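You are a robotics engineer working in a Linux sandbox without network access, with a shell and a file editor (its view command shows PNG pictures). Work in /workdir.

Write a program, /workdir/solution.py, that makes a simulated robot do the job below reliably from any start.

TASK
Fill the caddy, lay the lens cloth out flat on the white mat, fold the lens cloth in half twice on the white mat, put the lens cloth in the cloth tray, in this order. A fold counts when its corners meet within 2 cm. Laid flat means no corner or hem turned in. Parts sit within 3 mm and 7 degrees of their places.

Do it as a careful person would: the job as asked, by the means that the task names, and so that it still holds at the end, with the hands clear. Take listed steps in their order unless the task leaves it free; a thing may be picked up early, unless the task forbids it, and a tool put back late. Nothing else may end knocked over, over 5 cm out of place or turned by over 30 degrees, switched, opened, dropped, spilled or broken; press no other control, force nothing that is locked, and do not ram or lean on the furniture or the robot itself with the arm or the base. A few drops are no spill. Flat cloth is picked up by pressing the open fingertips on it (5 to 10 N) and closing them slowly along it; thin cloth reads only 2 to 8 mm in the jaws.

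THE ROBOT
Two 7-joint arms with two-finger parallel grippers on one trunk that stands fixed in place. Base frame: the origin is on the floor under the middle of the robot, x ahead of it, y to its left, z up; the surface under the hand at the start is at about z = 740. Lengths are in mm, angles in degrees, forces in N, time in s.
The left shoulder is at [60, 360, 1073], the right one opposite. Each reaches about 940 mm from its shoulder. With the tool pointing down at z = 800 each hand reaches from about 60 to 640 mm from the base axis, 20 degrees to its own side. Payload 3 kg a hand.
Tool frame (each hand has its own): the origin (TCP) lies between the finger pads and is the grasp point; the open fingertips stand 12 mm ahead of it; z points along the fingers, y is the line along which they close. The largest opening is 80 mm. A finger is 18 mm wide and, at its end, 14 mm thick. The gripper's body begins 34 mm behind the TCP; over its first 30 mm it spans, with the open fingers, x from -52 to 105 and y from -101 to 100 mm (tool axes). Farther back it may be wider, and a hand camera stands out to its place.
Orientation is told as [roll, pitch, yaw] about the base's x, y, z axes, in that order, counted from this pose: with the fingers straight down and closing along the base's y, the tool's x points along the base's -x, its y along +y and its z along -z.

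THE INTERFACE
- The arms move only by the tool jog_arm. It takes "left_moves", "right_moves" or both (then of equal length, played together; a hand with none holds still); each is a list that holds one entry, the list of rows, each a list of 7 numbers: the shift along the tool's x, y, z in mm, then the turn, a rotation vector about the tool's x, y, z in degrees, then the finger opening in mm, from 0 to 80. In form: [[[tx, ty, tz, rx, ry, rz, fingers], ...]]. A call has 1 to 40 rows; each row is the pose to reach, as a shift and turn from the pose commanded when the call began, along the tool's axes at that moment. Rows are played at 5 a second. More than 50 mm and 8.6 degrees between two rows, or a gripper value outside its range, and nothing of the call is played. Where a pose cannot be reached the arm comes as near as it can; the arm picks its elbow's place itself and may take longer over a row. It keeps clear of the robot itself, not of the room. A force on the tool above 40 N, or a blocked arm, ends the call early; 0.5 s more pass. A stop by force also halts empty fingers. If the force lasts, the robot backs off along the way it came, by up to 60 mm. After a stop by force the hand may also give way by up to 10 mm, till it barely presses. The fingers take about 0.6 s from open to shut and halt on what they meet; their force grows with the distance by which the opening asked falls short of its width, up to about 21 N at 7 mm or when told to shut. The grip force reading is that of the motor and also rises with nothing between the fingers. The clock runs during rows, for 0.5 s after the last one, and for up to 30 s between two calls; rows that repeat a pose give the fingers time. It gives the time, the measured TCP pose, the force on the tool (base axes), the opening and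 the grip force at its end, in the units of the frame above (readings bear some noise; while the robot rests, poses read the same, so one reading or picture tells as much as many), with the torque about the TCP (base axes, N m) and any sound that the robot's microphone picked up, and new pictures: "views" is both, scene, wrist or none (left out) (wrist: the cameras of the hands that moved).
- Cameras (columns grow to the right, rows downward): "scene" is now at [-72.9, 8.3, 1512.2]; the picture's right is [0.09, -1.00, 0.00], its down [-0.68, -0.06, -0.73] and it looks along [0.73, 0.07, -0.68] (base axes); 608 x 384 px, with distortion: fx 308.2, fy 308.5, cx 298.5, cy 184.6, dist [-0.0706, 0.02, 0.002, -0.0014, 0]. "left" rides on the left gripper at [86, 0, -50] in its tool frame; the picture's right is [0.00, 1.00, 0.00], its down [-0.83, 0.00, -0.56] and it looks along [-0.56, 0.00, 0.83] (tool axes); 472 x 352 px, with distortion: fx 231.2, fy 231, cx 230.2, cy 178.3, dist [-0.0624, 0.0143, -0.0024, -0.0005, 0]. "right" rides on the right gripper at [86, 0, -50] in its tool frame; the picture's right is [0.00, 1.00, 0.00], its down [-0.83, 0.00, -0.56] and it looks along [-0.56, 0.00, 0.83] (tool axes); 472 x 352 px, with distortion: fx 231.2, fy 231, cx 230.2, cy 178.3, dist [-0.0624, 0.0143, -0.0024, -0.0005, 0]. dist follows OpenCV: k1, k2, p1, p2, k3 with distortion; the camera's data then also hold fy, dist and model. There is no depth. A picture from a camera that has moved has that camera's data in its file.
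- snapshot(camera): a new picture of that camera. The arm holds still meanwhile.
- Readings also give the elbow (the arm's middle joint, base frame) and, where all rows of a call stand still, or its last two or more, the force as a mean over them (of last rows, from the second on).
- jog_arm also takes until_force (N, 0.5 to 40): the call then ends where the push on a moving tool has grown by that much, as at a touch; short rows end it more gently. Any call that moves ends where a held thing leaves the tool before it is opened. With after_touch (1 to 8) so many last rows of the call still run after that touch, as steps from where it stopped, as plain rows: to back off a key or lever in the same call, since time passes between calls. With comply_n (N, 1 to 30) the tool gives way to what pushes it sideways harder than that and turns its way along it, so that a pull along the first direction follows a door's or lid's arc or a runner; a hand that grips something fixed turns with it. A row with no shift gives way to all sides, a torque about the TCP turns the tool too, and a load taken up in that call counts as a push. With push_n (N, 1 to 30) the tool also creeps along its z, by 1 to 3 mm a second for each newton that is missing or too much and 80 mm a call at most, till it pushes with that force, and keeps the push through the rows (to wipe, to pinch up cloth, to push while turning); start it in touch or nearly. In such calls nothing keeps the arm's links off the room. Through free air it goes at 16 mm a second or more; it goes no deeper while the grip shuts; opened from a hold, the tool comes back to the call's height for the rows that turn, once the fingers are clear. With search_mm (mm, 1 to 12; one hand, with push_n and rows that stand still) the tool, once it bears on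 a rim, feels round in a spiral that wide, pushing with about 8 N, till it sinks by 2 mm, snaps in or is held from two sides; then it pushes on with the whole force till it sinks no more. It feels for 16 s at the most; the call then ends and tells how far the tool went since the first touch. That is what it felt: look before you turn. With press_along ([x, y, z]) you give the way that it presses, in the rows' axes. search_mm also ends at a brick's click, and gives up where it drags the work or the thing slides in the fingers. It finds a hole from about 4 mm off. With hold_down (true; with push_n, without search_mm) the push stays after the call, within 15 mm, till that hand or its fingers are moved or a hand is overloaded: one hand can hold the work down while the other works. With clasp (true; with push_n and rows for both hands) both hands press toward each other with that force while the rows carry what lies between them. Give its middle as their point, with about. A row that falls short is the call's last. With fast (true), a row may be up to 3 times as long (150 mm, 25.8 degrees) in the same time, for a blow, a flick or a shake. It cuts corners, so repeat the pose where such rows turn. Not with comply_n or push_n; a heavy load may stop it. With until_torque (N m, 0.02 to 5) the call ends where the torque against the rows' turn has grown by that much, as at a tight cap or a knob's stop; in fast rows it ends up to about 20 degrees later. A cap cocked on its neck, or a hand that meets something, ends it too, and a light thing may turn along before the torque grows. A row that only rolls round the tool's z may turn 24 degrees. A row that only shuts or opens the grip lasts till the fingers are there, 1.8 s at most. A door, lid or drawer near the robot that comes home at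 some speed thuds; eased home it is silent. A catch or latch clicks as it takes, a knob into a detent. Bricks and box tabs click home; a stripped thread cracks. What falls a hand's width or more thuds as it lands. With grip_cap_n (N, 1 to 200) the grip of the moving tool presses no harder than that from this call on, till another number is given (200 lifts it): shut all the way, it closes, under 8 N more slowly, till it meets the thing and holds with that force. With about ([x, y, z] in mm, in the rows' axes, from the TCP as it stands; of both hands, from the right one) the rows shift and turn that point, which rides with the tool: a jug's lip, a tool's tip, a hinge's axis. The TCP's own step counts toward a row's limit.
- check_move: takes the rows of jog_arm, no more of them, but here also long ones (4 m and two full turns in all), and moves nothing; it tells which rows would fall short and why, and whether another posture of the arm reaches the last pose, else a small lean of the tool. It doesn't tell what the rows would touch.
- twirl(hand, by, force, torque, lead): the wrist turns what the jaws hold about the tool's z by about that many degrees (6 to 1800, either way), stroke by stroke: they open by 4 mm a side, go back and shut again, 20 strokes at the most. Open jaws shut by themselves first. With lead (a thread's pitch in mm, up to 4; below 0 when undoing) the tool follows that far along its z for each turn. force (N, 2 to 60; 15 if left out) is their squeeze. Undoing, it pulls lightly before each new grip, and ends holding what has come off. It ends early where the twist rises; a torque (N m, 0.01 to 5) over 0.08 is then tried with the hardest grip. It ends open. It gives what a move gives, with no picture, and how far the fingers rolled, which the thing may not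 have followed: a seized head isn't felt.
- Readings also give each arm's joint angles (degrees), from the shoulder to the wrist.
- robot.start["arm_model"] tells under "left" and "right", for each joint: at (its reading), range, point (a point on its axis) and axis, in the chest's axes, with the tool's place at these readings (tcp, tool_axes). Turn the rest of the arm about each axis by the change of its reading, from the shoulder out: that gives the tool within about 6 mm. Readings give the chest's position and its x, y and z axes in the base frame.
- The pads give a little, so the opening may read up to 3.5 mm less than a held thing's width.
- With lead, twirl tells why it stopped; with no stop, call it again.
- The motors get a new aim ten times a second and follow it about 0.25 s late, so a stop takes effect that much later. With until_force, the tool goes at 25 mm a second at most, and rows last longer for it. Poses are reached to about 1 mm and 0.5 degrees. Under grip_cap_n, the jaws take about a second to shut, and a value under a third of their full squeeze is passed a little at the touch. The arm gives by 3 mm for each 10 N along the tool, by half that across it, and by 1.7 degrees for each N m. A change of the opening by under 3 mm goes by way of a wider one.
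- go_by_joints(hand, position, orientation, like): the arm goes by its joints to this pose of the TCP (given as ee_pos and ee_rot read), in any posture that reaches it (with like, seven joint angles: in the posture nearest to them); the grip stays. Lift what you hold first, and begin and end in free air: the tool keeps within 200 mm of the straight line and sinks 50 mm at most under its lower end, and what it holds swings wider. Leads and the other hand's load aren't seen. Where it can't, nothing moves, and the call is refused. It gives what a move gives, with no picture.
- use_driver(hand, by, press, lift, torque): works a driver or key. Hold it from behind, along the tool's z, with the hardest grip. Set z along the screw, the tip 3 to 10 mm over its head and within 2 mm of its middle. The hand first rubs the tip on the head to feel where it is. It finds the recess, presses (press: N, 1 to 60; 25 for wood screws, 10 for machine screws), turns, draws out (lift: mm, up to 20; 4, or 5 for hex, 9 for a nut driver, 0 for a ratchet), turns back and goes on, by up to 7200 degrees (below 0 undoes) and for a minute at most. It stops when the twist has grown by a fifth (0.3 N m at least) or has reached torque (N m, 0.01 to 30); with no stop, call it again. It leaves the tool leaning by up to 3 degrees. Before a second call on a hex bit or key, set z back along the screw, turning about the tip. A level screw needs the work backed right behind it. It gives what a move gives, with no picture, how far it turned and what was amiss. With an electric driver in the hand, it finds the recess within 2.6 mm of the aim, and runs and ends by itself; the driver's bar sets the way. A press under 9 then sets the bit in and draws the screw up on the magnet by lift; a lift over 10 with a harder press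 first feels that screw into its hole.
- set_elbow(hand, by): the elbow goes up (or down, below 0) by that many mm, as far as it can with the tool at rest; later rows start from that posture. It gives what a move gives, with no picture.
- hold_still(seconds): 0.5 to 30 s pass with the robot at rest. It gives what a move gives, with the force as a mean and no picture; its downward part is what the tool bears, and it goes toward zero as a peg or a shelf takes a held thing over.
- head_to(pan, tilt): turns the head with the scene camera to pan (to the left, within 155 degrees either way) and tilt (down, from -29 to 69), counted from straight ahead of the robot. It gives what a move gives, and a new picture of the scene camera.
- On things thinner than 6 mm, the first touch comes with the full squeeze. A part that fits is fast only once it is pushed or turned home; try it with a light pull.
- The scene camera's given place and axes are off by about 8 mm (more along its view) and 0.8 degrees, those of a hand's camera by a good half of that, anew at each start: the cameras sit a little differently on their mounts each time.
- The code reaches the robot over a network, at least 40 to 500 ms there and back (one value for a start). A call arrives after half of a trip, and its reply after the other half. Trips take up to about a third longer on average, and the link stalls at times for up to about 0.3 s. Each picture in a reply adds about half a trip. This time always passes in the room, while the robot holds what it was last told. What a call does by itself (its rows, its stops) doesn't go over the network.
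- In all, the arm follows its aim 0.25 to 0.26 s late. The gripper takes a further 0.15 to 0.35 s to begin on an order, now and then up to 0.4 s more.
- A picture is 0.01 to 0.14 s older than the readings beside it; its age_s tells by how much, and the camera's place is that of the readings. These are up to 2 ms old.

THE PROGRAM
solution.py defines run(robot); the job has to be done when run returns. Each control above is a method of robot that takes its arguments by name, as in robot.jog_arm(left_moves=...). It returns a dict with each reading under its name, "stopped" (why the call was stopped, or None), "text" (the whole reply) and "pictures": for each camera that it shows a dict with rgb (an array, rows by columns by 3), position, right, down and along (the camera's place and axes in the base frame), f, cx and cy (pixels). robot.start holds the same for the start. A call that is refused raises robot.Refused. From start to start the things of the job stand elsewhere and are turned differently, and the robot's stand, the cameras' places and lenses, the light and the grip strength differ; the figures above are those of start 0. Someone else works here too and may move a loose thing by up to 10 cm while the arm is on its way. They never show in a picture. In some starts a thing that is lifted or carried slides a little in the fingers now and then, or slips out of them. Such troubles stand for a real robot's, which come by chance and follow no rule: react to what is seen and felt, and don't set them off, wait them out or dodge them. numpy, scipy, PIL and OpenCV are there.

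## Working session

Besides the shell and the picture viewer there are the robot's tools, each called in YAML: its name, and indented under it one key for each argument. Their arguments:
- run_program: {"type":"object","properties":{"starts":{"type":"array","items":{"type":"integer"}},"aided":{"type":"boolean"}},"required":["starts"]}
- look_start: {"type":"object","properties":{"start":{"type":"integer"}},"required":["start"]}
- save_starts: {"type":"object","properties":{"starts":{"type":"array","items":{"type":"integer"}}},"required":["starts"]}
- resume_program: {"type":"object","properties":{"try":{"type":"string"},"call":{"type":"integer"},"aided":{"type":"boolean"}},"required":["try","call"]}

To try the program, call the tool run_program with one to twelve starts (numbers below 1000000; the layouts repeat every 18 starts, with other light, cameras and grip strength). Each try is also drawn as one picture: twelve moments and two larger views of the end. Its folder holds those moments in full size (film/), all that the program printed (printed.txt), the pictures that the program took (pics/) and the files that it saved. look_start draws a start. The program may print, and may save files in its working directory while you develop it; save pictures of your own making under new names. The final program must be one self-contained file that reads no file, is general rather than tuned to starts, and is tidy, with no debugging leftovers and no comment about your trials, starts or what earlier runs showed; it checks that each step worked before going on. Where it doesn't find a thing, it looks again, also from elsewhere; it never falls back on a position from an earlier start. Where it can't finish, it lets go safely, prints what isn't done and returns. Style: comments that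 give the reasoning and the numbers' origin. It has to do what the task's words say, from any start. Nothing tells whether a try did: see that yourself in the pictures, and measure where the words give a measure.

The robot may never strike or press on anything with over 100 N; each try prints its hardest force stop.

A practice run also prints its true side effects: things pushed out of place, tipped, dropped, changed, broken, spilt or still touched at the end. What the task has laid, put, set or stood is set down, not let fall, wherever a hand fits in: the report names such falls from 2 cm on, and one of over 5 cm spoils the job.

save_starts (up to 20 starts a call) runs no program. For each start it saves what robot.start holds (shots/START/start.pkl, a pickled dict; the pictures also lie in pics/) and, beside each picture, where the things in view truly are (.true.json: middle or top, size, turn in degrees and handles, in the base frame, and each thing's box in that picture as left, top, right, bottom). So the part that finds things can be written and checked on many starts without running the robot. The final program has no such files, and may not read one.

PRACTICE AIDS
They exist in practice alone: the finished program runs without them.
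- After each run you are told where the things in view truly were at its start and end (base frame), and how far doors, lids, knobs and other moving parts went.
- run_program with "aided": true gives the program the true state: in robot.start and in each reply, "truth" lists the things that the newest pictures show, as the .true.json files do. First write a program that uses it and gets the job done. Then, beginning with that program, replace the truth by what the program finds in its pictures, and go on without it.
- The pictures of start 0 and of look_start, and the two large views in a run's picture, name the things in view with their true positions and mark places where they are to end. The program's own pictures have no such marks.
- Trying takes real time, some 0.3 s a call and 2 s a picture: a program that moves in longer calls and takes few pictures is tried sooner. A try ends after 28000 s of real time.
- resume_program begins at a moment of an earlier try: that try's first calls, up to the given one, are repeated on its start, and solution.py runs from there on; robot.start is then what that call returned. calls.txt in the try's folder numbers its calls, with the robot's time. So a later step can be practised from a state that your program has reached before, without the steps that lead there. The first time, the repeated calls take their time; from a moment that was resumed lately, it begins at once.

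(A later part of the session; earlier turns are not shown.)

```bash
cd /workdir; cat src/70_sheet.py; cat dev/mk.sh dev/ab.py dev/b3.py dev/cl.py dev/full.py dev/log.py; head -c 1500 dev/rs.py
```

```text
# ------------------------------------------------------------------------------------ seeing the cloth

CLOTH_SIDE = 280.0      # as measured on the cloth lying flat
CLOTH_TOP = MAT_TOP + 2.0


class Shape:
    """The cloth's outline on the table, as one picture shows it.

    middle, turn and size are those of the smallest rectangle round it; size[0] runs ahead and size[1] across.
    """

    def __init__(self, view, z=CLOTH_TOP):
        self.grid = Grid((400, -800), (1080, 800), 2.0)
        shown = self.grid.of(view, view.mask("clear"), z) > 0.99
        yellow = self.grid.of(view, view.mask("yellow"), z) * shown
        labels, _ = ndimage.label(ndimage.binary_opening(ndimage.gaussian_filter(yellow, 0.7) > 0.5))
        self.mask = ndimage.binary_fill_holes(labels == 1 + np.argmax(np.bincount(labels.ravel(), minlength=2)[1:]))
        self.points = self.grid.xy[self.mask]
        self.share = len(self.points) * (self.grid.cell / CLOTH_SIDE) ** 2      # of the flat cloth's area
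        self.found = self.share > 0.08
        if self.found:
            self.whole = shown[ndimage.binary_dilation(self.mask, iterations=2)].all()
            self.depth = ndimage.distance_transform_edt(self.mask) * self.grid.cell
            rings, _ = cv2.findContours(self.mask.astype(np.uint8), cv2.RETR_EXTERNAL, cv2.CHAIN_APPROX_NONE)
            self.rim = self.grid.place(rings[0][:, 0, ::-1])
            self.turn = wrap(cv2.minAreaRect(self.rim.astype(np.float32))[2], 90)
            local = turned(self.rim, -self.turn)
            self.middle = turned((local.min(0) + local.max(0)) / 2, self.turn)
            self.size = np.ptp(local, axis=0) + self.grid.cell

    def at(self, ahead, left):
        return self.middle + turned([ahead, left], self.turn)

    def span(self, way, aside=0.0):
        """Where the outline begins and ends on a line along way that passes aside of the middle."""
        offsets = self.points - self.middle
        along = offsets[abs(offsets @ left_of(way) - aside) < 12] @ way
        return np.percentile(along, [0.5, 99.5]) + [-1, 1] if len(along) else np.zeros(2)

    def corner(self, out):
        """The outline's tip in this direction."""
        along = self.rim @ out
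        tip = self.rim[along > along.max() - 8].mean(0)
        return tip + (along.max() - tip @ out) * out

    def blunt(self):
        """The most that a corner of the rectangle lacks, as the leg of the triangle that is cut off."""
        local = turned(self.rim - self.middle, -self.turn)
        return self.size.sum() / 2 - min((local @ way).max() for way in ((1, 1), (1, -1), (-1, 1), (-1, -1)))

    def is_oblong(self, least, most, fill):
        return bool(np.all((least <= self.size) & (self.size <= most))
                    and self.share * CLOTH_SIDE ** 2 >= fill * self.size.prod())

    def margin(self, xy):
        """How far this point lies inside the outline."""
        return float(self.grid.value(self.depth, np.asarray(xy)[None])[0])

    def hem(self, ahead):
        """The far hem (ahead = 1) or the near one (-1): its left corner, its right one and the way out of the cloth.
        None unless it has about its full length, runs across the table and has no cloth lying far beyond it."""
        left, right = (self.corner(unit([ahead, side])) for side in (1, -1))
        out = ahead * left_of(unit(right - left))
        if 245 < dist(left, right) < 300 and ahead * out[0] > 0.9 and ((self.rim - left) @ out).max() < 35:
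            return left, right, out
        return None


def hanging_tip(views, top):
    """The lowest point of the cloth that hangs from top, and the cloth's middle 20 above that; None if there is none.

    Space that any picture shows to be free of yellow is carved away. What stays is close to the cloth round its
    lowest point, if one camera is about level with that.
    """
    cell = 3.0
    space = top[:3] + spread((150, cell), (150, cell))[:, None] @ np.eye(3)[:2] + np.outer(
        np.arange(-60, TABLE - top[2], -cell), [0, 0, 1])
    kept, shown = np.ones(space.shape[:2], bool), np.zeros(space.shape[:2])
    for view in views:
        pixels = view.pixels(space[kept])
        clear = sample(view.mask("clear"), pixels) > 0.99
        shown[kept] += clear
        kept[kept] = ~clear | (sample(ndimage.maximum_filter(view.mask("yellow"), 3), pixels) > 0.3)
    side = int(np.sqrt(len(space)))
    labels, _ = ndimage.label((kept & (shown == len(views))).reshape(side, side, -1), np.ones((3, 3, 3)))
    sizes = np.bincount(labels.ravel(), minlength=2)[1:]
    if sizes.max() < 60:
        return None
    cloth = space[labels.reshape(kept.shape) == 1 + sizes.argmax()]
    low = np.sort(cloth[:, 2])[3]
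    tip = cloth[cloth[:, 2] <= low + cell].mean(0)
    slice_ = cloth[(abs(cloth[:, 2] - low - 20) < 7) & (np.linalg.norm(cloth - tip, axis=1) < 45)]
    return tip, slice_.mean(0) if len(slice_) else tip


def layer_edges(view, point, out):
    """From a hand that hovers over the doubled cloth's edge: how far out from the point the lower layer ends, and
    the upper one, on either side between the fingers. The upper hem shows as a thin dark line; where there is
    none, it is the outline."""
    steps, found = np.arange(-40, 25, 0.5), []
    for side in (-1, 1):
        places = point + steps[:, None, None] * out + side * np.arange(12, 27)[:, None] * left_of(out)
        pixels = view.pixels(lifted(places, CLOTH_TOP))
        yellow, light = (sample(image, pixels).mean(1) for image in (view.mask("yellow"), view.rgb[..., :2].sum(-1)))
        outline = steps[yellow > 0.5].max(initial=steps[0])
        dips = (1 - light / ndimage.grey_closing(light, 11)) * (steps < outline - 3)
        found.append((outline, steps[dips.argmax()] if dips.max() > 0.07 else outline))
        _DIP.append(round(float(dips.max()), 2))
    return np.array(found).T


_DIP = []
#!/bin/bash
cd /workdir; cat $(ls src/*.py | grep -v 99_) dev/dbg.py dev/log.py "$@" > solution.py; python3 -c "import py_compile;py_compile.compile('solution.py',doraise=True)" && python3 -m pyflakes solution.py 2>/dev/null | head

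def ab(b,tag,full=False):
    v=b.look('scene'); t=truth_of({'truth':v.truth},'lens cloth'); c=np.array(t['own_corners'],float); r=b.arms.reply
    log(f'AB {tag} c{_CLOCK[1]} x',c[:,0].astype(int).tolist(),'y',c[:,1].astype(int).tolist(),'z',(c[:,2]-742).astype(int).tolist(),'max',round(cdist(c,c).max()),
        *[f"{h[0]} F{r[h+'_force'][2]} T{r[h+'_torque'][0]} w{b.arms.width(h)}" for h in HANDS if full])
ON=[False]; _pl=Arms.play
def _pl2(self,rows,**k):
    r=_pl(self,rows,**k)
    if 'push_n' in k and ON[0] is not None: ON[0]=True
    if ON[0]: ab(B[0],'',min(self.aim[h][2] for h in HANDS)<765)
    return r
B=[None]; Arms.play=_pl2
def experiment(f):
    def run(robot):
        b=begin(robot); restore(b); B[0]=b
        try: f(b,Folding(b))
        except (Trouble,Mishap,robot.Refused) as e: log('TROUBLE',e); print('TROUBLE',e)
        finally: save_all(b); log('real',round(time.time()-_T0))
    return run

_lr=Folding.lay_ridge
def _lr2(self,*a):
    self.bench.look('left'); self.bench.look('right'); ON[0]=True; ab(self.bench,'pinched',True); return _lr(self,*a)
Folding.lay_ridge=_lr2
@experiment
def run(b,f):
    ON[0]=None; s=f.find(f.place-[60,0]); near=f.fold_second(s); ON[0]=None; s=f.find(near); ab(b,'done')

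# ---- cloth experiment helpers
def tc(truth):
    t=truth_of({'truth':truth},'lens cloth')
    if not t: return ''
    c=np.array(t['own_corners'],float); d=cdist(c,c)
    return f"TRUE {[[int(x) for x in q[:2]] for q in c]} sides {[int(d[i,i-1]) for i in range(4)]} max {d.max():.0f} top {t['top_z']:.0f} open {t['lies_open']}"
def desc(s,tag=''):
    if not s.found: return log(tag,'no shape')
    log(f'[{_CLOCK[0]:.0f}s c{_CLOCK[1]}] {tag} shot {len(_SHOTS)-1} a{s.share:.3f} at',s.middle.round().astype(int).tolist(),f't{s.turn:.0f}',s.size.round().astype(int).tolist(),f'blunt {s.blunt():.0f} hems {2*(s.hem(1) is not None)+(s.hem(-1) is not None)}','' if s.whole else 'PART',tc(_SHOTS[-1]['truth']))
_fi=Handling.find
def _fi2(self,near):
    s=_fi(self,near); desc(s,'SEE'); return s
Handling.find=_fi2
_ht=hanging_tip
def hanging_tip(views,top):
    r=_ht(views,top)
    t=truth_of({'truth':views[-1].truth},'lens cloth'); log(f'  tip shot {len(_SHOTS)-1}',r and r[0].round().astype(int).tolist(),t and [int(x) for x in min(t['own_corners'],key=lambda c:c[2])])
    return r
_ca=Handling.carry
def _ca2(self,ways,**k):
    _ca(self,ways,**k)
    for h,w in ways.items():
        g=w[-1][0] if isinstance(w[-1],tuple) else w[-1]; e=self.arms.measured(h)-g
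        if np.abs(e).max()>9: log(f'   c{_CLOCK[1]} off',h,g.round().astype(int).tolist(),e.round().astype(int).tolist(),[int(a) for a in self.arms.reply[h+'_joint angles']])
Handling.carry=_ca2
_pi=Handling.pinch
def _pi2(self,takes,*a,**k):
    try: _pi(self,takes,*a,**k)
    finally: log(f'  c{_CLOCK[1]} pinch',*[f'{h[0]} {self.arms.measured(h).round().astype(int).tolist()} w{self.arms.width(h)}' for h in takes])
Handling.pinch=_pi2
def _mark(cls,*names):
    for n in names:
        def mk(f,n=n):
            def g(self,*a,**k):
                log(f'  > {n} c{_CLOCK[1]}')
                try: return f(self,*a,**k)
                except Mishap as e: log(f'  MISHAP c{_CLOCK[1]} in {n}:',e,[self.arms.width(h) for h in HANDS]); raise
            return g
        setattr(cls,n,mk(getattr(cls,n)))
_mark(Spreading,'gather','hold_diagonal','hold_neighbours','take_lowest','take_hem','lay_toward','lay_away','slide'); _mark(Folding,'fold_first','fold_second','stow','slide_tray')
trace(Spreading,'stretch')
def begin(robot):
    if 'left_ee_pos' not in robot.start: robot.start=robot.hold_still(seconds=.5)
    global _T0; _T0=time.time()
    return Bench(Spy(robot))
def corners_log(b,tag,ang=90,hand='right'):
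    v=b.look(hand); t=truth_of({'truth':v.truth},'lens cloth')
    if not t: log(tag,'no truth'); return
    c=np.array(t['own_corners'],float); l=turned(c[:,:2]-c[:,:2].mean(0),-ang)
    log(tag,'shot',v.shot,'along',l[:,0].round().astype(int).tolist(),'across',l[:,1].round().astype(int).tolist(),'z',c[:,2].astype(int).tolist(),'max',round(cdist(c,c).max()),'top',t['top_z'],'at',c[:,:2].mean(0).round())

_ft=Folding.find_tray
def _ft2(self,*a):
    t=_ft(self,*a); q=truth_of({'truth':_SHOTS[-1]['truth']},'clean tray') or {}; log(f'  c{_CLOCK[1]} tray shot {len(_SHOTS)-1}',t.middle.round().tolist(),t.turn,'TRUE',{k:v for k,v in q.items() if k in ('top','middle','turn','turned_deg','turn_deg','yaw')}); return t
Folding.find_tray=_ft2

def four(b,tag,hand=None,ang=0):
    v=b.look(hand or 'scene'); t=truth_of({'truth':v.truth},'lens cloth')
    if not t: return log(tag,'no truth')
    c=np.array(t['own_corners'],float); l=turned(c-c.mean(0),-ang)
    log(f'FOUR {tag} #{v.shot} c{_CLOCK[1]} x',l[:,0].round().astype(int).tolist(),'y',l[:,1].round().astype(int).tolist(),'z',(c[:,2]-742).astype(int).tolist(),'max',round(cdist(c,c).max()),'top',t['top_z'])
def run(robot):
    b=begin(robot)
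    try:
        b.survey(); Filling(b).run(); log('filled',f'c{_CLOCK[1]} {_CLOCK[0]:.0f}s real {time.time()-_T0:.0f}')
        keep(dict(obstacles=b.obstacles,tray=(b.tray.middle,b.tray.turn)),'bench')
        Folding(b).run(); log(f'DONE c{_CLOCK[1]} {_CLOCK[0]:.0f}s')
        b.park(*HANDS)
    except (Trouble,Mishap,robot.Refused) as e: log('TROUBLE',e); print('TROUBLE',e); b.look('left'); b.look('right'); b.look('scene')
    finally: save_all(b); log('real',round(time.time()-_T0))

_LOG=open('log.txt','w')
def log(*a):
    print(*a,file=_LOG); _LOG.flush()
def fmt(v):
    if isinstance(v,np.ndarray): return str(np.round(v,1).tolist()) if v.size<=12 else f'<{v.shape}>'
    if isinstance(v,(float,np.floating)): return f'{v:.2f}'
    if isinstance(v,(list,tuple)): return '('+', '.join(fmt(x) for x in v[:8])+')'
    if isinstance(v,dict): return '{'+', '.join(f'{k}:{fmt(x)}' for k,x in v.items())+'}'
    if hasattr(v,'name'): return str(v.name)
    return str(v)[:60]
_CLOCK=[0,0]; _CAP=[2700,1e9]; _JOINTS=open('joints.txt','w')
def trace(cls,*names):
    for n in names:
        def mk(f,n=n):
            def g(self,*a,**k):
                r=f(self,*a,**k); log(f'[{_CLOCK[0]:.0f}s c{_CLOCK[1]}] {n}{fmt(a)} -> {fmt(r)}'); return r
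            return g
        setattr(cls,n,mk(getattr(cls,n)))
class Spy:
    def __init__(s,r): s._r=r; s.start=r.start; s.Refused=r.Refused; s.last=None
    def __getattr__(s,n):
        f=getattr(s._r,n)
        def g(**k):
            global _T0
            r=f(**k); _CLOCK[1]+=1; s.last=r
            if _CLOCK[1]==1: _T0=time.time()
            if isinstance(r,dict) and 'clock' in r:
                _CLOCK[0]=r['clock']
                if n!='snapshot': print(_CLOCK[1],round(r['clock']),n[:4],*[(np.round(r[h+'_ee_pos']).astype(int).tolist(),np.round(r[h+'_joint angles']).astype(int).tolist()) for h in HANDS],file=_JOINTS,flush=True)
                if time.time()-_T0>_CAP[0] or r['clock']>_CAP[1]: _CAP[0]=_CAP[1]=1e9; raise Trouble('dev time cap')
                if r.get('stopped') and 'as much as was asked' not in str(r['stopped']) : log(f'[{r["clock"]:.0f}s c{_CLOCK[1]}] !! {n} stopped: {r["stopped"]}')
                if r.get('sound'): log('   sound',r['sound'])
            return r
        return g
_look=Bench.look; _SHOTS=[]
def _look2(self,name):
    v=_look(self,name); r=self.robot.last
    _SHOTS.append(dict(name=name,pic=r['pictures'][name],tool=v.tool,opening=v.opening,truth=r.get('truth'),clock=_CLOCK[0],call=_CLOCK[1]))
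    v.shot=len(_SHOTS)-1; v.truth=r.get('truth'); return v
Bench.look=_look2
def save_all(bench):
    keep(dict(shots=_SHOTS,mounts=bench.mounts,whites=bench.whites,mat=bench.mat and (bench.mat.middle,bench.mat.turn,bench.mat.side)),'all')

_REST={'079_start2': ({'left': [-4.537, 4.917, 9.51, -0.084, 0.184, 0.09], 'right': [3.01, 1.578, 6.034, 0.343, 0.252, 0.34], 'scene': [-2.972, -2.349, 21.402, 0.464, 0.41, 0.676]}, {'left': [191.508, 194.212, 178.885], 'right': [193.933, 203.504, 197.275], 'scene': [191.0, 191.793, 181.0]}, ([739.812, 100.153], -0.017301975519259057, 339.46216803188986), ([920.0, -224.0], 21.0, 190), ([812.0, 416.0], 0.0), 279.4), '079_start9': ({'left': [1.596, -0.412, -3.659, 0.252, -0.043, -0.27], 'right': [-2.552, 5.439, -8.008, 0.424, 0.423, 0.484], 'scene': [4.087, 1.506, 9.734, 0.289, 0.53, -0.815]}, {'left': [187.039, 194.938, 192.656], 'right': [153.25, 161.938, 157.436], 'scene': [177.562, 188.938, 188.0]}, ([739.612, 199.325], -0.06064283298298081, 339.1284441713915), ([888.0, -120.0], -1.0, 190), ([808.0, 516.0], 0.0), 272.0), '079_start0': ({'left': [-1.212, -1.42, -3.525, -0.171, -0.227, -0.066], 'right': [3.186, 0.339, -2.443, -0.234, 0.475, 0.273], 'scene': [-2.015, -4.057, -19.409, -0.49, 0.646, -0.917]}, {'left': [203.094, 202.531, 188.234], 'right': [207.0, 205.568, 193.531], 'scene': [210.312, 203.25, 188.392]}, ([739.691, 99.977], -0.0010609697992205148, 339.5319284210691), ([852.0, -244.0], 7.0, 190), ([816.0, 416.0], 0.0), 308.2)}
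def restore(b):
    f=b.robot.snapshot(camera='scene')['pictures']['scene']['f']
    mo,wh,mat,tray,cad,_=min(_REST.values(),key=lambda r:abs(r[5]-f))
    b.mounts.update({k:np.array(v) for k,v in mo.items()}); b.whites.update({k:np.array(v)
```

```bash
cd /workdir; ls -lt dev | head -70 | awk '{print $6,$7,$8,$9,$5}' | column -c 200; ls old old/*; ls runs | sed 's/_start.*//' | sort | uniq -c | awk '{printf "%s:%s ",$2,$1}'; grep -E 'AB|real|!!|edges' runs/084_start2/log.txt
```

```text
old:
src_0015
src_0200
src_1800
src_1930
src_1945

old/src_0015:
00_head.py
10_arms.py
20_view.py
30_mat.py
40_parts.py
50_bench.py
60_caddy.py
70_sheet.py
80_cloth.py
85_fold.py
99_main.py

old/src_0200:
00_head.py
10_arms.py
20_view.py
30_mat.py
40_parts.py
50_bench.py
60_caddy.py
70_sheet.py
80_cloth.py
85_fold.py
99_main.py

old/src_1800:
00_head.py
10_arms.py
20_view.py
30_mat.py
40_parts.py
50_bench.py
60_caddy.py
70_sheet.py
80_cloth.py
85_fold.py

old/src_1930:
00_head.py
10_arms.py
20_view.py
30_mat.py
40_parts.py
50_bench.py
60_caddy.py
70_sheet.py
80_cloth.py
85_fold.py
99_main.py

old/src_1945:
00_head.py
10_arms.py
20_view.py
30_mat.py
40_parts.py
50_bench.py
60_caddy.py
70_sheet.py
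80_cloth.py
85_fold.py
99_main.py
002:1 003:1 004:1 005:1 006:1 007:1 008:1 009:1 010:1 011:1 012:4 013:1 014:1 015:12 016:6 017:2 018:10 019:1 020:10 021:1 022:1 023:6 024:4 025:5 026:6 027:1 028:1 029:1 030:1 031:1 032:1 033:1 034:1 035:1 036:1 037:1 038:1 039:1 040:1 041:1 042:1 043:1 044:1 045:1 046:1 047:1 048:1 049:1 050:1 051:1 052:1 053:1 054:1 055:1 056:1 057:1 058:1 059:1 060:1 061:1 062:1 063:1 064:1 065:1 066:1 067:1 068:1 069:1 070:8 071:1 072:1 073:1 074:1 075:1 076:1 077:1 078:8 079:8 080:12 081:1 082:1 083:1 084:1 edges -64.87769533491107 69.68722195129494 [70.68722195 70.18722195] [70.68722195 70.18722195] [0.01, 0.01]
edges -64.87769533491107 69.68722195129494 [70.18722195 70.18722195] [59.18722195 59.68722195] [0.25, 0.31]
edges -64.87769533491107 69.68722195129494 [70.18722195 69.68722195] [58.18722195 59.68722195] [0.2, 0.28]
edges -64.87769533491107 69.68722195129494 [69.68722195 69.18722195] [54.18722195 56.18722195] [0.19, 0.26]
[665s c28] !! jog_arm stopped: stopped in row 13 (right hand): the held thing left the tool; the commanded pose is now the measured one
AB pinched c32 x [731, 722, 704, 712] y [-30, -28, 207, 201] z [6, 7, 3, 1] max 239 l F3.7 T-0.07 w2.8 r F4.4 T0.02 w2.0
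AB  c34 x [732, 722, 708, 712] y [-16, -14, 186, 188] z [5, 7, 2, 1] max 205
AB  c36 x [729, 727, 704, 707] y [81, 58, 112, 89] z [48, 61, 59, 44] max 59
AB  c38 x [730, 723, 707, 701] y [267, 265, 307, 274] z [42, 48, 57, 42] max 49
AB  c40 x [724, 724, 713, 701] y [205, 185, 203, 209] z [1, 1, 5, 4] max 33
AB  c42 x [717, 724, 705, 694] y [201, 184, 193, 202] z [1, 1, 4, 5] max 35
AB  c44 x [717, 724, 705, 695] y [201, 184, 194, 202] z [1, 1, 4, 5] max 34
AB done c48 x [717, 724, 705, 695] y [201, 184, 194, 202] z [1, 1, 4, 5] max 34
real 274bash: column: command not found
```

```bash
cd /workdir; ls -lt --time-style=+%H:%M dev | head -75 | awk '{printf "%s %s; ",$6,$7}'; echo; sed -n 1,140p old/src_0015/85_fold.py
```

```text
 ; 03:48 b3.py; 03:47 t_edges.py; 03:46 tipcrop.py; 03:42 ab.py; 03:41 zoom.py; 03:34 b2.py; 01:55 t_hem.py; 01:55 b1.py; 01:55 log.py; 01:55 rs.py; 01:55 brief.py; 01:55 cl.py; 01:49 t_reach3.py; 01:49 t_reach2.py; 01:47 t_reach.py; 01:46 t_tip2.py; 01:06 t_prop.py; 00:11 a2.py; 00:04 a1.py; 23:50 z3.py; 23:08 fk.py; 23:06 z2.py; 22:20 z1.py; 22:16 tops.py; 22:15 t_tip.py; 19:47 full.py; 19:36 t_tray.py; 19:30 y15.py; 19:25 y14.py; 19:20 v.py; 19:18 y13.py; 19:10 y10lib.py; 19:10 y12.py; 19:08 crop.py; 19:04 y11.py; 18:58 y10.py; 18:52 y9.py; 18:48 y8.py; 18:44 y7.py; 18:30 y6.py; 18:27 y5.py; 18:27 t_fit2.py; 18:21 y4.py; 18:18 y3.py; 18:15 t_fit.py; 18:09 y2.py; 18:05 y1.py; 18:05 restore.py; 18:01 t_box.py; 17:46 x18.py; 17:46 xs.py; 17:41 x19.py; 17:26 x17.py; 17:16 x16.py; 17:10 x15.py; 17:08 x14.py; 16:50 x13.py; 16:42 lg.sh; 16:42 x12.py; 16:37 x11.py; 16:37 shots.py; 16:30 last.sh; 16:30 x10.py; 16:23 x9.py; 16:14 x8.py; 16:11 x7.py; 16:04 x6.py; 16:02 x5.py; 15:47 x4.py; 15:47 r16.py; 15:39 e3.py; 15:39 cadlog.py; 15:12 x3.py; 14:48 x2.py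; 


class Folding(Spreading):
    """Folds the flat cloth twice and puts it in the tray.

    For a fold both hands pinch the middle line and lift it, so that the halves hang side by side and their ends meet
    by their own weight. Then they are laid down together.
    """

    # For laying halves 140 long: how far the fingertips are short of their goal, how high, and how far they trail
    # the hand. Trailing fingers hold the crease as it is going to lie, which keeps the layers in line.
    LAYING = ((180, 156, 22), (180, 124, 22), (120, 91, 22), (25, 31, 8), (0, 8, 0))
    CREASE = 24.0       # the crease comes to lie this far beyond the fingertips

    def __init__(self, bench):
        super().__init__(bench)
        self.tray_hand = "right" if bench.tray.middle[1] < self.mat.middle[1] else "left"
        self.home = None                            # where the tray belongs, while it stands beside the mat
        self.wall = -90 * SIDE[self.tray_hand]      # about the way that its wall on the mat's side faces

    def run(self):
        """Goes on from how the cloth is seen to lie. A step that has spoilt it leads back to spreading."""
        stages = ((None, self.spread), (self.is_flat, self.fold_first), (self.is_halved, self.fold_second),
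                  (self.is_quartered, self.stow), (self.is_stowed, None))
        stage, near = 0, Shape(self.bench.first_views[0])
        near = near.middle if near.found else self.place
        for _ in range(40):
            try:
                shape = self.find(near)
                near = shape.middle
                stage = next((s for s in (stage + 1, stage) if s and stages[s][0](shape)), 0)
                if stages[stage][1] is None:
                    return self.return_tray()
                near = stages[stage][1](shape)
            except Mishap:
                near = self.place if self.holding else near
                self.put_down()
        raise Trouble("the cloth would not lie as it should")

    def on_mat(self, shape):
        return self.mat.beyond(shape.rim).max() < 1

    def is_flat(self, shape):
        return (self.on_mat(shape) and shape.is_oblong(272, 292, 0.94) and shape.blunt() < 22
                and abs(shape.turn - self.mat.turn) < 8 and shape.middle[0] < self.place[0] + 20)

    def is_halved(self, shape):
        return self.on_mat(shape) and shape.is_oblong((130, 268), (154, 292), 0.9) and abs(shape.turn) < 12

    def is_quartered(self, shape):
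        return self.on_mat(shape) and shape.is_oblong(130, 158, 0.85) and abs(shape.turn) < 20

    def is_stowed(self, shape):
        return self.bench.tray.beyond(shape.rim).max() < 8 and shape.is_oblong(120, 172, 0.78)

    # ---- folding

    def laying(self, takes, middle, turn, end, way):
        """The stations from the pinch at middle to the end of the laying; the cloth is set square on the way."""
        pivot = lifted(middle, CLOTH_TOP)
        return [{h: shifted(tipped(spun(p, middle, self.mat.turn - turn), pivot, way, trail),
                            *(end - middle - back * way), height) for h, p in takes.items()}
                for back, height, trail in self.LAYING]

    def lay_ridge(self, stations, way):
        """Lifts the pinched line and lays it. The hands move on as they open, which tips the crease over flat."""
        self.lift(HANDS, 50, step=15)
        self.together({h: shifted(self.arms.aim[h], z=115) for h in HANDS}, step=20, rest=2)
        self.together(stations[0], step=25, turn=4, rest=3)
        self.together(*stations[1:], step=20, turn=4, rest=1)
        self.holding = set()
        steps = ((0, 10), (0, 20), (8, 30), (18, 40), (28, 50), (38, 50), (45, 50), (45, 50))
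        self.arms.play({h: [(shifted(p, *(on * way)), opening) for on, opening in steps] for h, p in stations[-1].items()})
        self.lift(HANDS, 100, step=30)

    def fold_first(self, shape):
        """Folds along the line across the table, by a pinch 22 inside either side hem."""
        spans = {h: shape.span(heading(shape.turn), SIDE[h] * (shape.size[1] / 2 - 22)) for h in HANDS}
        middle = shape.at(np.mean(list(spans.values())), 0)
        ends = shape.span(heading(shape.turn + 90))
        takes = {h: self.touching(h, middle + (hem - 22 * SIDE[h]) * heading(shape.turn + 90), [shape.turn - 90 * SIDE[h]])
                 for h, hem in zip(("right", "left"), ends)}
        self.pinch(takes, opening=62)
        # The crease goes 12 inside the mat's near edge, for the far hand's reach in the second fold.
        way = -heading(self.mat.turn)
        end = np.array([self.mat.middle[0] - self.mat.side / 2 + 12 + self.CREASE, self.place[1]])
        self.lay_ridge(self.laying(takes, middle, shape.turn, end, way), way)
        return end + [CLOTH_SIDE / 4 - self.CREASE, 0]

    def fold_second(self, shape):
        """Folds the strip along the line ahead, with both layers in each hand.

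        Fingertips move only the layer that they touch. So one hand pinches on the very crease, where the layers are
        one. At the other end the upper hem is first slid back, and the fingertips then come down on both hems.
        """
        arms, far, near = self.arms, self.near_hand, OTHER[self.near_hand]
        ahead, left = heading(shape.turn), heading(shape.turn + 90)
        way = heading(self.mat.turn + 90) * SIDE[self.tray_hand]        # the crease is to face the tray
        aside = shape.span(left).mean()
        middle, (crease, hem) = shape.at(0, aside), shape.span(ahead, aside)
        # The half that comes to lie below goes the long way round the bend at the fingertips, the more so where the
        # first crease makes the cloth thick. The pinches are set back by half of what it loses.
        near_line, far_line = middle - 6 * way, middle - 3 * way

        # The near hand leans back by 38, camera up, to leave room for the other's palm.
        def near_at(x):
            return on_edge(near_line + x * ahead, CLOTH_TOP, shape.turn - 180 * SIDE[near], 38 * ahead)

        def far_at(x, lean):
            return on_edge(far_line + x * ahead, CLOTH_TOP, shape.turn - 180 * SIDE[far], -lean * ahead)

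        takes = {near: near_at(crease + 4), far: far_at(hem - 7, 14)}
        self.come_down({near: takes[near], far: far_at(hem + 9, 1)}, 62, short=5)
        arms.play({near: [(arms.aim[near], 62)] * 6}, push_n=7.5, press_along=(-axes(takes[near])[2]).tolist())
        slide = [(9, 1)] * 6 + [(5, 1), (1, 1), (-3, 1), (-7, 1), (-7, 1), (-7, 4), (-7, 7), (-7, 10)] + [(-7, 14)] * 3
        offset = arms.aim[far] - far_at(hem + 9, 1)
        self.check(arms.play({far: [(far_at(hem + x, lean) + offset, 62) for x, lean in slide]}, push_n=6))
        # Thin cloth gliding into the jaws can read as a thing that has left them, which ends the call.
        if not arms.play({h: [(arms.aim[h], w) for w in [*range(58, 0, -4), 0, 0, 0]] for h in HANDS}):
            arms.grip({h: 0 for h in HANDS}, rows=2)
        self.holding = set(HANDS)
        self.check()
        # Ending 15 past the mat's middle, the hems touch down just on the mat.
        for on in sorted(range(-35, 130, 10), key=lambda on: abs(on - 15)):
            end = np.array([middle[0], self.mat.middle[1]]) + on * way
            stations = self.laying(takes, middle, shape.turn, end, way)
            if all(self.fits(h, p) and self.fits(h, shifted(p, *(45 * way))) for s in stations for h, p in s.items()):
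                break
        self.lay_ridge(stations, way)
        return end + (self.CREASE - CLOTH_SIDE / 4) * way

    # ---- to the tray

    TRAIL = 100.0       # the towed cloth turns like a trailer whose axle is this far behind the grip
    BITE = 10.0         # the fingers close this far behind the corner's tip

    def stow(self, shape):
        """Draws the cloth low over the table into the tray, by the corner where both creases meet. All layers are one
        there; any other grip shifts them, and hanging from one hand the cloth would lose its shape.
```

```bash
cd /workdir; grep -n -A75 'class Folding' old/src_1800/85_fold.py | head -130; for f in x5 x6 x7 x8 x9 x10 x11 x12 x13 x14 x15; do echo "== $f"; head -c 700 dev/$f.py; done
```

```text
3:class Folding(Handling):
4-    """Folds the flat cloth twice and puts it in the tray."""
5-
6-    def fold_first(self, shape):
7-        """Lifts the cloth by its middle line, so that the halves hang side by side, and lays them down together."""
8-        middle, turn, size = shape.box()
9-        gap = size[1] - 2 * self.INSET[1]
10-        self.pinch({h: within_reach(h, pose(middle + SIDE[h] * gap / 2 * heading(turn + 90), self.TOUCH,
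11-                                            turn - 90 * SIDE[h]), 8) for h in HANDS})
12-        self.together({h: shifted(self.arms.aim[h], z=170) for h in HANDS}, step=25)
13-        self.lay_toward(gap, 130, np.array([self.mat.middle[0] - 135, middle[1]]))
14-        self.release(HANDS, 40)
15-
16-    def scoop(self, hand, edge, inward, opening=60.0):
17-        """Takes all layers at an edge: one fingertip slides on the mat, the other presses on the cloth."""
18-        take = pose(edge + (opening / 2 - 8) * inward, self.TOUCH, wrap(azimuth(inward) + 90, 180), 4 * inward)
19-        self.pinch({hand: within_reach(hand, take, 8)}, opening, 5.5)
20-
21-    def fold_second(self, shape):
22-        middle, turn, size = shape.box()
23-        hand = "left" if self.mat.middle[1] > 0 else "right"
24-        out = SIDE[hand] * heading(turn + 90)
25-        self.scoop(hand, middle + size[1] / 2 * out, -out)
26-        out, end = np.array([0, SIDE[hand]]), self.mat.middle + [-70, 25 * SIDE[hand]]
27-
28-        def at(along, z):
29-            return within_reach(hand, pose(end + along * out, MAT_TOP + z))
30-
31-        self.carry({hand: [shifted(self.arms.aim[hand], *(-30 * out), 100), at(50, 290)]}, step=25, rest=2)
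32-        self.bench.look("scene")
33-        self.carry({hand: [at(50, 252), at(-10, 220), at(-150, 105)]}, step=20, rest=1)
34-        self.bench.look(hand)
35-        self.carry({hand: [at(-110, 95)]}, step=20, rest=1)
36-        self.bench.look(hand)
37-        self.carry({hand: [at(-75, 60), at(-62, 30)]}, step=15, rest=1)
38-        self.bench.look(hand)
39-        self.smooth_out([hand], out)
== x5
def run(robot):
    b=begin(robot); A=b.arms; restore(b)
    try:
        c=Spreading(b); f=Folding(b)
        c.release(HANDS); s=c.see(c.place); desc(s)
        st={'left':pose((607,180),c.TOUCH,-90),'right':pose((623,-58),c.TOUCH,90)}
        c.drag(st,{'left':pose((545,205),c.TOUCH,-90),'right':pose((545,-33),c.TOUCH,90)})
        s=c.see(c.place-[40,0]); desc(s); log('drag1',_CLOCK)
        m,t,z=s.box()
        st={h:within_reach(h,pose(m+(z[0]/2-18)*heading(t)+SIDE[h]*(z[1]/2-20)*heading(t+90),c.TOUCH,-90*SIDE[h])) for h in HANDS}
        en={h:within_reach(h,pose(c.place+[122,SIDE[h]*120],c.TOUCH,-90*SIDE[h])) for h in HANDS}
        c.drag(st,en)
        s=c.see(c.place); desc(s); l== x6
def run(robot):
    b=begin(robot); A=b.arms; restore(b)
    try:
        f=Folding(b)
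        s=Shape([b.look('left')]); desc(s)
        middle, turn, size = s.box()
        gap = size[1] - 2 * 22
        f.pinch({h: within_reach(h, pose(middle + SIDE[h] * gap / 2 * heading(turn + 90), f.TOUCH, turn - 90 * SIDE[h]), 8) for h in HANDS},opening=62)
        b.look('scene')
        f.together({h: shifted(A.aim[h], z=170) for h in HANDS}, step=25,rest=2); b.look('scene'); b.look('left')
        f.lay_toward(gap, 130, np.array([b.mat.middle[0] - 110, middle[1]])); b.look('left')
        f.release(HANDS, 40)
        s=f.see(b.mat.middle-[50,0]); desc(s); log('fold1',_CLOCK)
        A.go("right",(p== x7
def shovel(f,hand,edge,inward,opening=56.,force=5.5,lean=3.5,out=7,yaw=None,still=1.0):
    A=f.arms
    take=pose(edge+(opening/2-out)*inward,f.TOUCH,wrap(azimuth(inward)+90,180) if yaw is None else yaw,lean*inward)
    f.together({hand:(at_height(take,860),opening)},{hand:shifted(take,z=8)},step=40)
    ws=[opening]*6+list(np.arange(opening-4,0,-4))+[0,0,0]
    p=A.aim[hand]; lag=[opening]+ws[:-1]
    done=A.play({hand:[(shifted(p,*(inward*(opening-l)/2*still)),w) for w,l in zip(ws,lag)]},push_n=force)
    f.holding.add(hand); log('shovel',fmt(A.measured(hand)),A.width(hand)); f.check(done)
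def run(robot):
    b=begin(robot); A=b.arms; restore(b)
    try:
        f=Folding(b)
        s=Sha== x8
D=22
def run(robot):
    b=begin(robot); A=b.arms; restore(b)
    try:
        f=Folding(b)
        s=Shape([b.look('left')]); desc(s)
        middle, turn, size = s.box()
        hand='right'
        A.go('left',(pose((600,330),900,-90,(0,-40)),80))
        take=pose(middle-(size[0]/2-D)*heading(turn),f.TOUCH,turn)
        f.pinch({hand:take},opening=64,force=9); b.look('right')
        f.carry({hand:[shifted(A.aim[hand],z=70)]},step=20,rest=1); b.look('right'); b.look('left')
        f.carry({hand:[shifted(A.aim[hand],x=50,z=140)]},step=20,rest=3); b.look('right'); b.look('left')
        at=lambda y,z: pose((680,y),MAT_TOP+z)
        f.carry({hand:[at(150,215),at(150,185),at(100,140),at(20== x9
def unpinch(f,hand,opening,force=5):
    A=f.arms; f.holding.discard(hand); p=at_height(A.aim[hand],A.aim[hand][2])
    A.play({hand:[(p,w) for w in list(np.arange(6,opening,6))+[opening]*2]},push_n=force)
    A.go(hand,shifted(A.aim[hand],z=30))
def run(robot):
    b=begin(robot); A=b.arms; restore(b)
    try:
        f=Folding(b)
        s=Shape([b.look('left')]); desc(s)
        middle, turn, size = s.box()
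        hand='right'
        A.go('left',(pose((480,480),1030,-20),80))
        for dx,dy,op,F,lean in ((0,0,64,18,0),(0,0,64,30,0),(70-4,0,64,9,0),(70+3,0,64,9,-12),(-70+3,0,64,9,0),(-70-2,0,64,9,12)):
            take=pose(middle+[dx,dy],f.TOUCH,turn,(lean,0))
            try: f.pinc== x10
def run(robot):
    b=begin(robot); A=b.arms; restore(b)
    try:
        f=Folding(b)
        s=Shape([b.look('left')]); desc(s)
        middle, turn, size = s.box()
        u=heading(turn+90); hand='left'
        p=shovel(f,hand,middle-size[1]/2*u,u)
        d=(p[:2]-middle)@u
        at=lambda a,z: within_reach(hand,pose(middle+a*u,MAT_TOP+z))
        f.carry({hand:[at(d+10,45),at(d+45,85),at(0,100),at(-d-40,65),at(-d-3,30)]},step=15,rest=1); b.look(hand)
        f.release([hand],50,90); b.look(hand)
        s=f.see(middle); desc(s); log('rough',_CLOCK)
        A.go('left',(pose((480,480),1030,-20),80)); hand='right'
        middle, turn, size = s.box(); u=heading(turn+90)
        p=shove== x11
SETS=[dict(opening=64,lean=(.8,.8),force=12),dict(opening=64,lean=(0,0),force=12),dict(opening=52,lean=(.8,.8),force=12),dict(opening=78,lean=(.8,.8),force=12)]
def run(robot):
    b=begin(robot); A=b.arms; restore(b)
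    try:
        f=Folding(b); hand='left'
        s=Shape([b.look('left')]); sg=1
        for k in SETS:
            log(k); middle, turn, size = s.box(); u=sg*heading(turn+90)
            p=shovel(f,hand,middle+size[1]/2*u,-u,**k); b.look(hand)
            u=np.array([0,sg]); end=np.array([660.,100])+104*u
            at=lambda a,z: within_reach(hand,pose(end+a*u,MAT_TOP+z))
            f.carry({hand:[shifted(A.aim[hand],*(-30*u),100),at(-150,290)]},step=25,rest=3); b.look(ha== x12
def run(robot):
    b=begin(robot); A=b.arms; restore(b); b.cloth_log=0
    def pair(mid,ang,gap,tilt,z=830,yl=None):
        d=heading(ang)   # from the right hand to the left one
        return {'left':pose(mid+d*gap/2,z,(ang+180 if ang<=-90 else ang-180) if yl is None else yl,-tilt*d),'right':pose(mid-d*gap/2,z,ang,tilt*d)}
    try:
        for name,mid,ang in (('A',np.array([660.,80]),90),('B',np.array([660.,80]),0),('C',np.array([660.,80]),45)):
            P=pair(mid,ang,280,15); ok=A.move({h:[(P[h],40)] for h in HANDS})
            for gap,tilt in ((190,15),(125,15),(125,8),(125,0)):
                P=pair(mid,ang,gap,tilt); ok=A.move({h:[P[h]] for h in HANDS},step=10,turn=2,rest=2,un== x13
def run(robot):
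    b=begin(robot); A=b.arms; restore(b)
    try:
        f=Folding(b)
        s=Shape([b.look('left')]); middle, turn, size = s.box()
        gap = size[1] - 2 * 22
        f.pinch(pair(middle,turn+90,gap,f.TOUCH,0),opening=62)
        f.together({h: shifted(A.aim[h], z=170) for h in HANDS}, step=25,rest=2); sync(A)
        ang=20; centre=np.array([718.,70]); way=heading(ang+90); end=centre+50*way; mid=end-180*way
        f.together(*[pair(middle+(mid-middle)*k/4,90+(ang-90)*k/4,gap,925,0) for k in (1,2,3,4)],step=25,turn=5,rest=3); b.look('right')
        lay(f,ang,gap,130,end,way,0); b.look('scene')
        f.release(HANDS, 40)
        s=f.see(centre); desc(s); log('fold1'== x14
def run(robot):
    b=begin(robot); A=b.arms; restore(b)
    try:
        f=Folding(b)
        s=Shape([b.look('left')]); middle, turn, size = s.box()
        gap = size[1] - 2 * 22
        f.pinch(pair(middle,turn+90,gap,f.TOUCH,0),opening=62)
        f.together({h: shifted(A.aim[h], z=170) for h in HANDS}, step=25,rest=2); sync(A)
        ang=22; centre=np.array([700.,105]); way=heading(ang-90); end=centre+50*way; mid=end-180*way
        f.together(*[pair(middle+(mid-middle)*k/4,90+(ang-90)*k/4,gap,925,2*k) for k in (1,2,3,4)],step=25,turn=5,rest=3); b.look('right')
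        lay(f,ang,gap,130,end,way,8); b.look('scene')
        f.release(HANDS, 40)
        s=f.see(centre); desc(s); log('fol== x15
def run(robot):
    b=begin(robot); A=b.arms; restore(b)
    try:
        f=Folding(b)
        s=Shape([b.look('left')]); middle, turn, size = s.box()
        way=heading(turn-90); crease=np.percentile((s.points-middle)@way,98)+2.8; log('crease',crease)
        gap=126; mid=middle+(crease-5-gap/2)*way; ang=turn+90
        f.pinch(pair(mid,ang,gap,f.TOUCH,0),opening=62); b.look('left'); b.look('right')
        f.together({h: shifted(A.aim[h], z=50) for h in HANDS}, step=15,rest=2); sync(A); b.look('left')
        f.together({h: shifted(A.aim[h], z=120) for h in HANDS}, step=20,rest=3); b.look('left'); b.look('right')
        way=heading(turn); end=np.array([670.,80])+50*way
        lay(f,ang,
```

```bash
cd /workdir; cat dev/tipcrop.py; ls runs/084_start2/ runs/084_start2/pics | head -60
```

```text
import sys; sys.path.insert(0,'/workdir/dev')
from shots import *
cols=int(sys.argv[1]); ims=[]
for a in sys.argv[2:]:
    run,ids=a.split(':'); vs,mat=load(run)
    for v in ([vs[int(i)] for i in ids.split(',')] if ids else [v for v in vs if v.name!='scene' and v.tool[2]<800]):
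        c=v.pixels(v.tool[None,:3])[0].astype(int); im=np.clip(v.raw,0,255).astype(np.uint8)[...,::-1]
        im=im[max(c[1]-130,0):c[1]+50,c[0]-130:c[0]+130][::-1,::-1]; im=cv2.resize(im,(520,360),interpolation=cv2.INTER_CUBIC)
        cv2.putText(im,f'{run[:3]} {v.shot} {v.name} c{v.call}',(3,12),0,0.45,(0,0,255),1); ims.append(im)
sheet(ims,cols,'/workdir/tmp/a.png')
runs/084_start2/:
all.pkl
calls.txt
film
film.png
joints.txt
log.txt
pics
printed.txt
solution.py

runs/084_start2/pics:
315_left.json
315_left.png
316_scene.json
316_scene.png
317_scene.json
317_scene.png
319_left.json
319_left.png
325_right.json
325_right.png
328_left.json
328_left.png
332_left.json
332_left.png
336_left.json
336_left.png
341_left.json
341_left.png
346_left.json
346_left.png
347_right.json
347_right.png
348_scene.json
348_scene.png
350_scene.json
350_scene.png
352_scene.json
352_scene.png
354_scene.json
354_scene.png
356_scene.json
356_scene.png
358_scene.json
358_scene.png
360_scene.json
360_scene.png
363_left.json
363_left.png
364_scene.json
364_scene.png
```

```bash
cd /workdir; python3 -c "
import cv2,numpy as np
P='runs/084_start2/pics/'
ims=[cv2.resize(cv2.imread(P+n+'.png'),None,fx=2,fy=2,interpolation=cv2.INTER_CUBIC) for n in ('346_left','347_right')]
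s=[cv2.imread(P+n+'.png') for n in ('348_scene','352_scene')]
s=[cv2.resize(x[90:266,180:416],(944,704),interpolation=cv2.INTER_CUBIC) for x in s]
cv2.imwrite('tmp/a.png',np.vstack([np.hstack(ims),np.hstack(s)]))"
```

```text
(no output)
```

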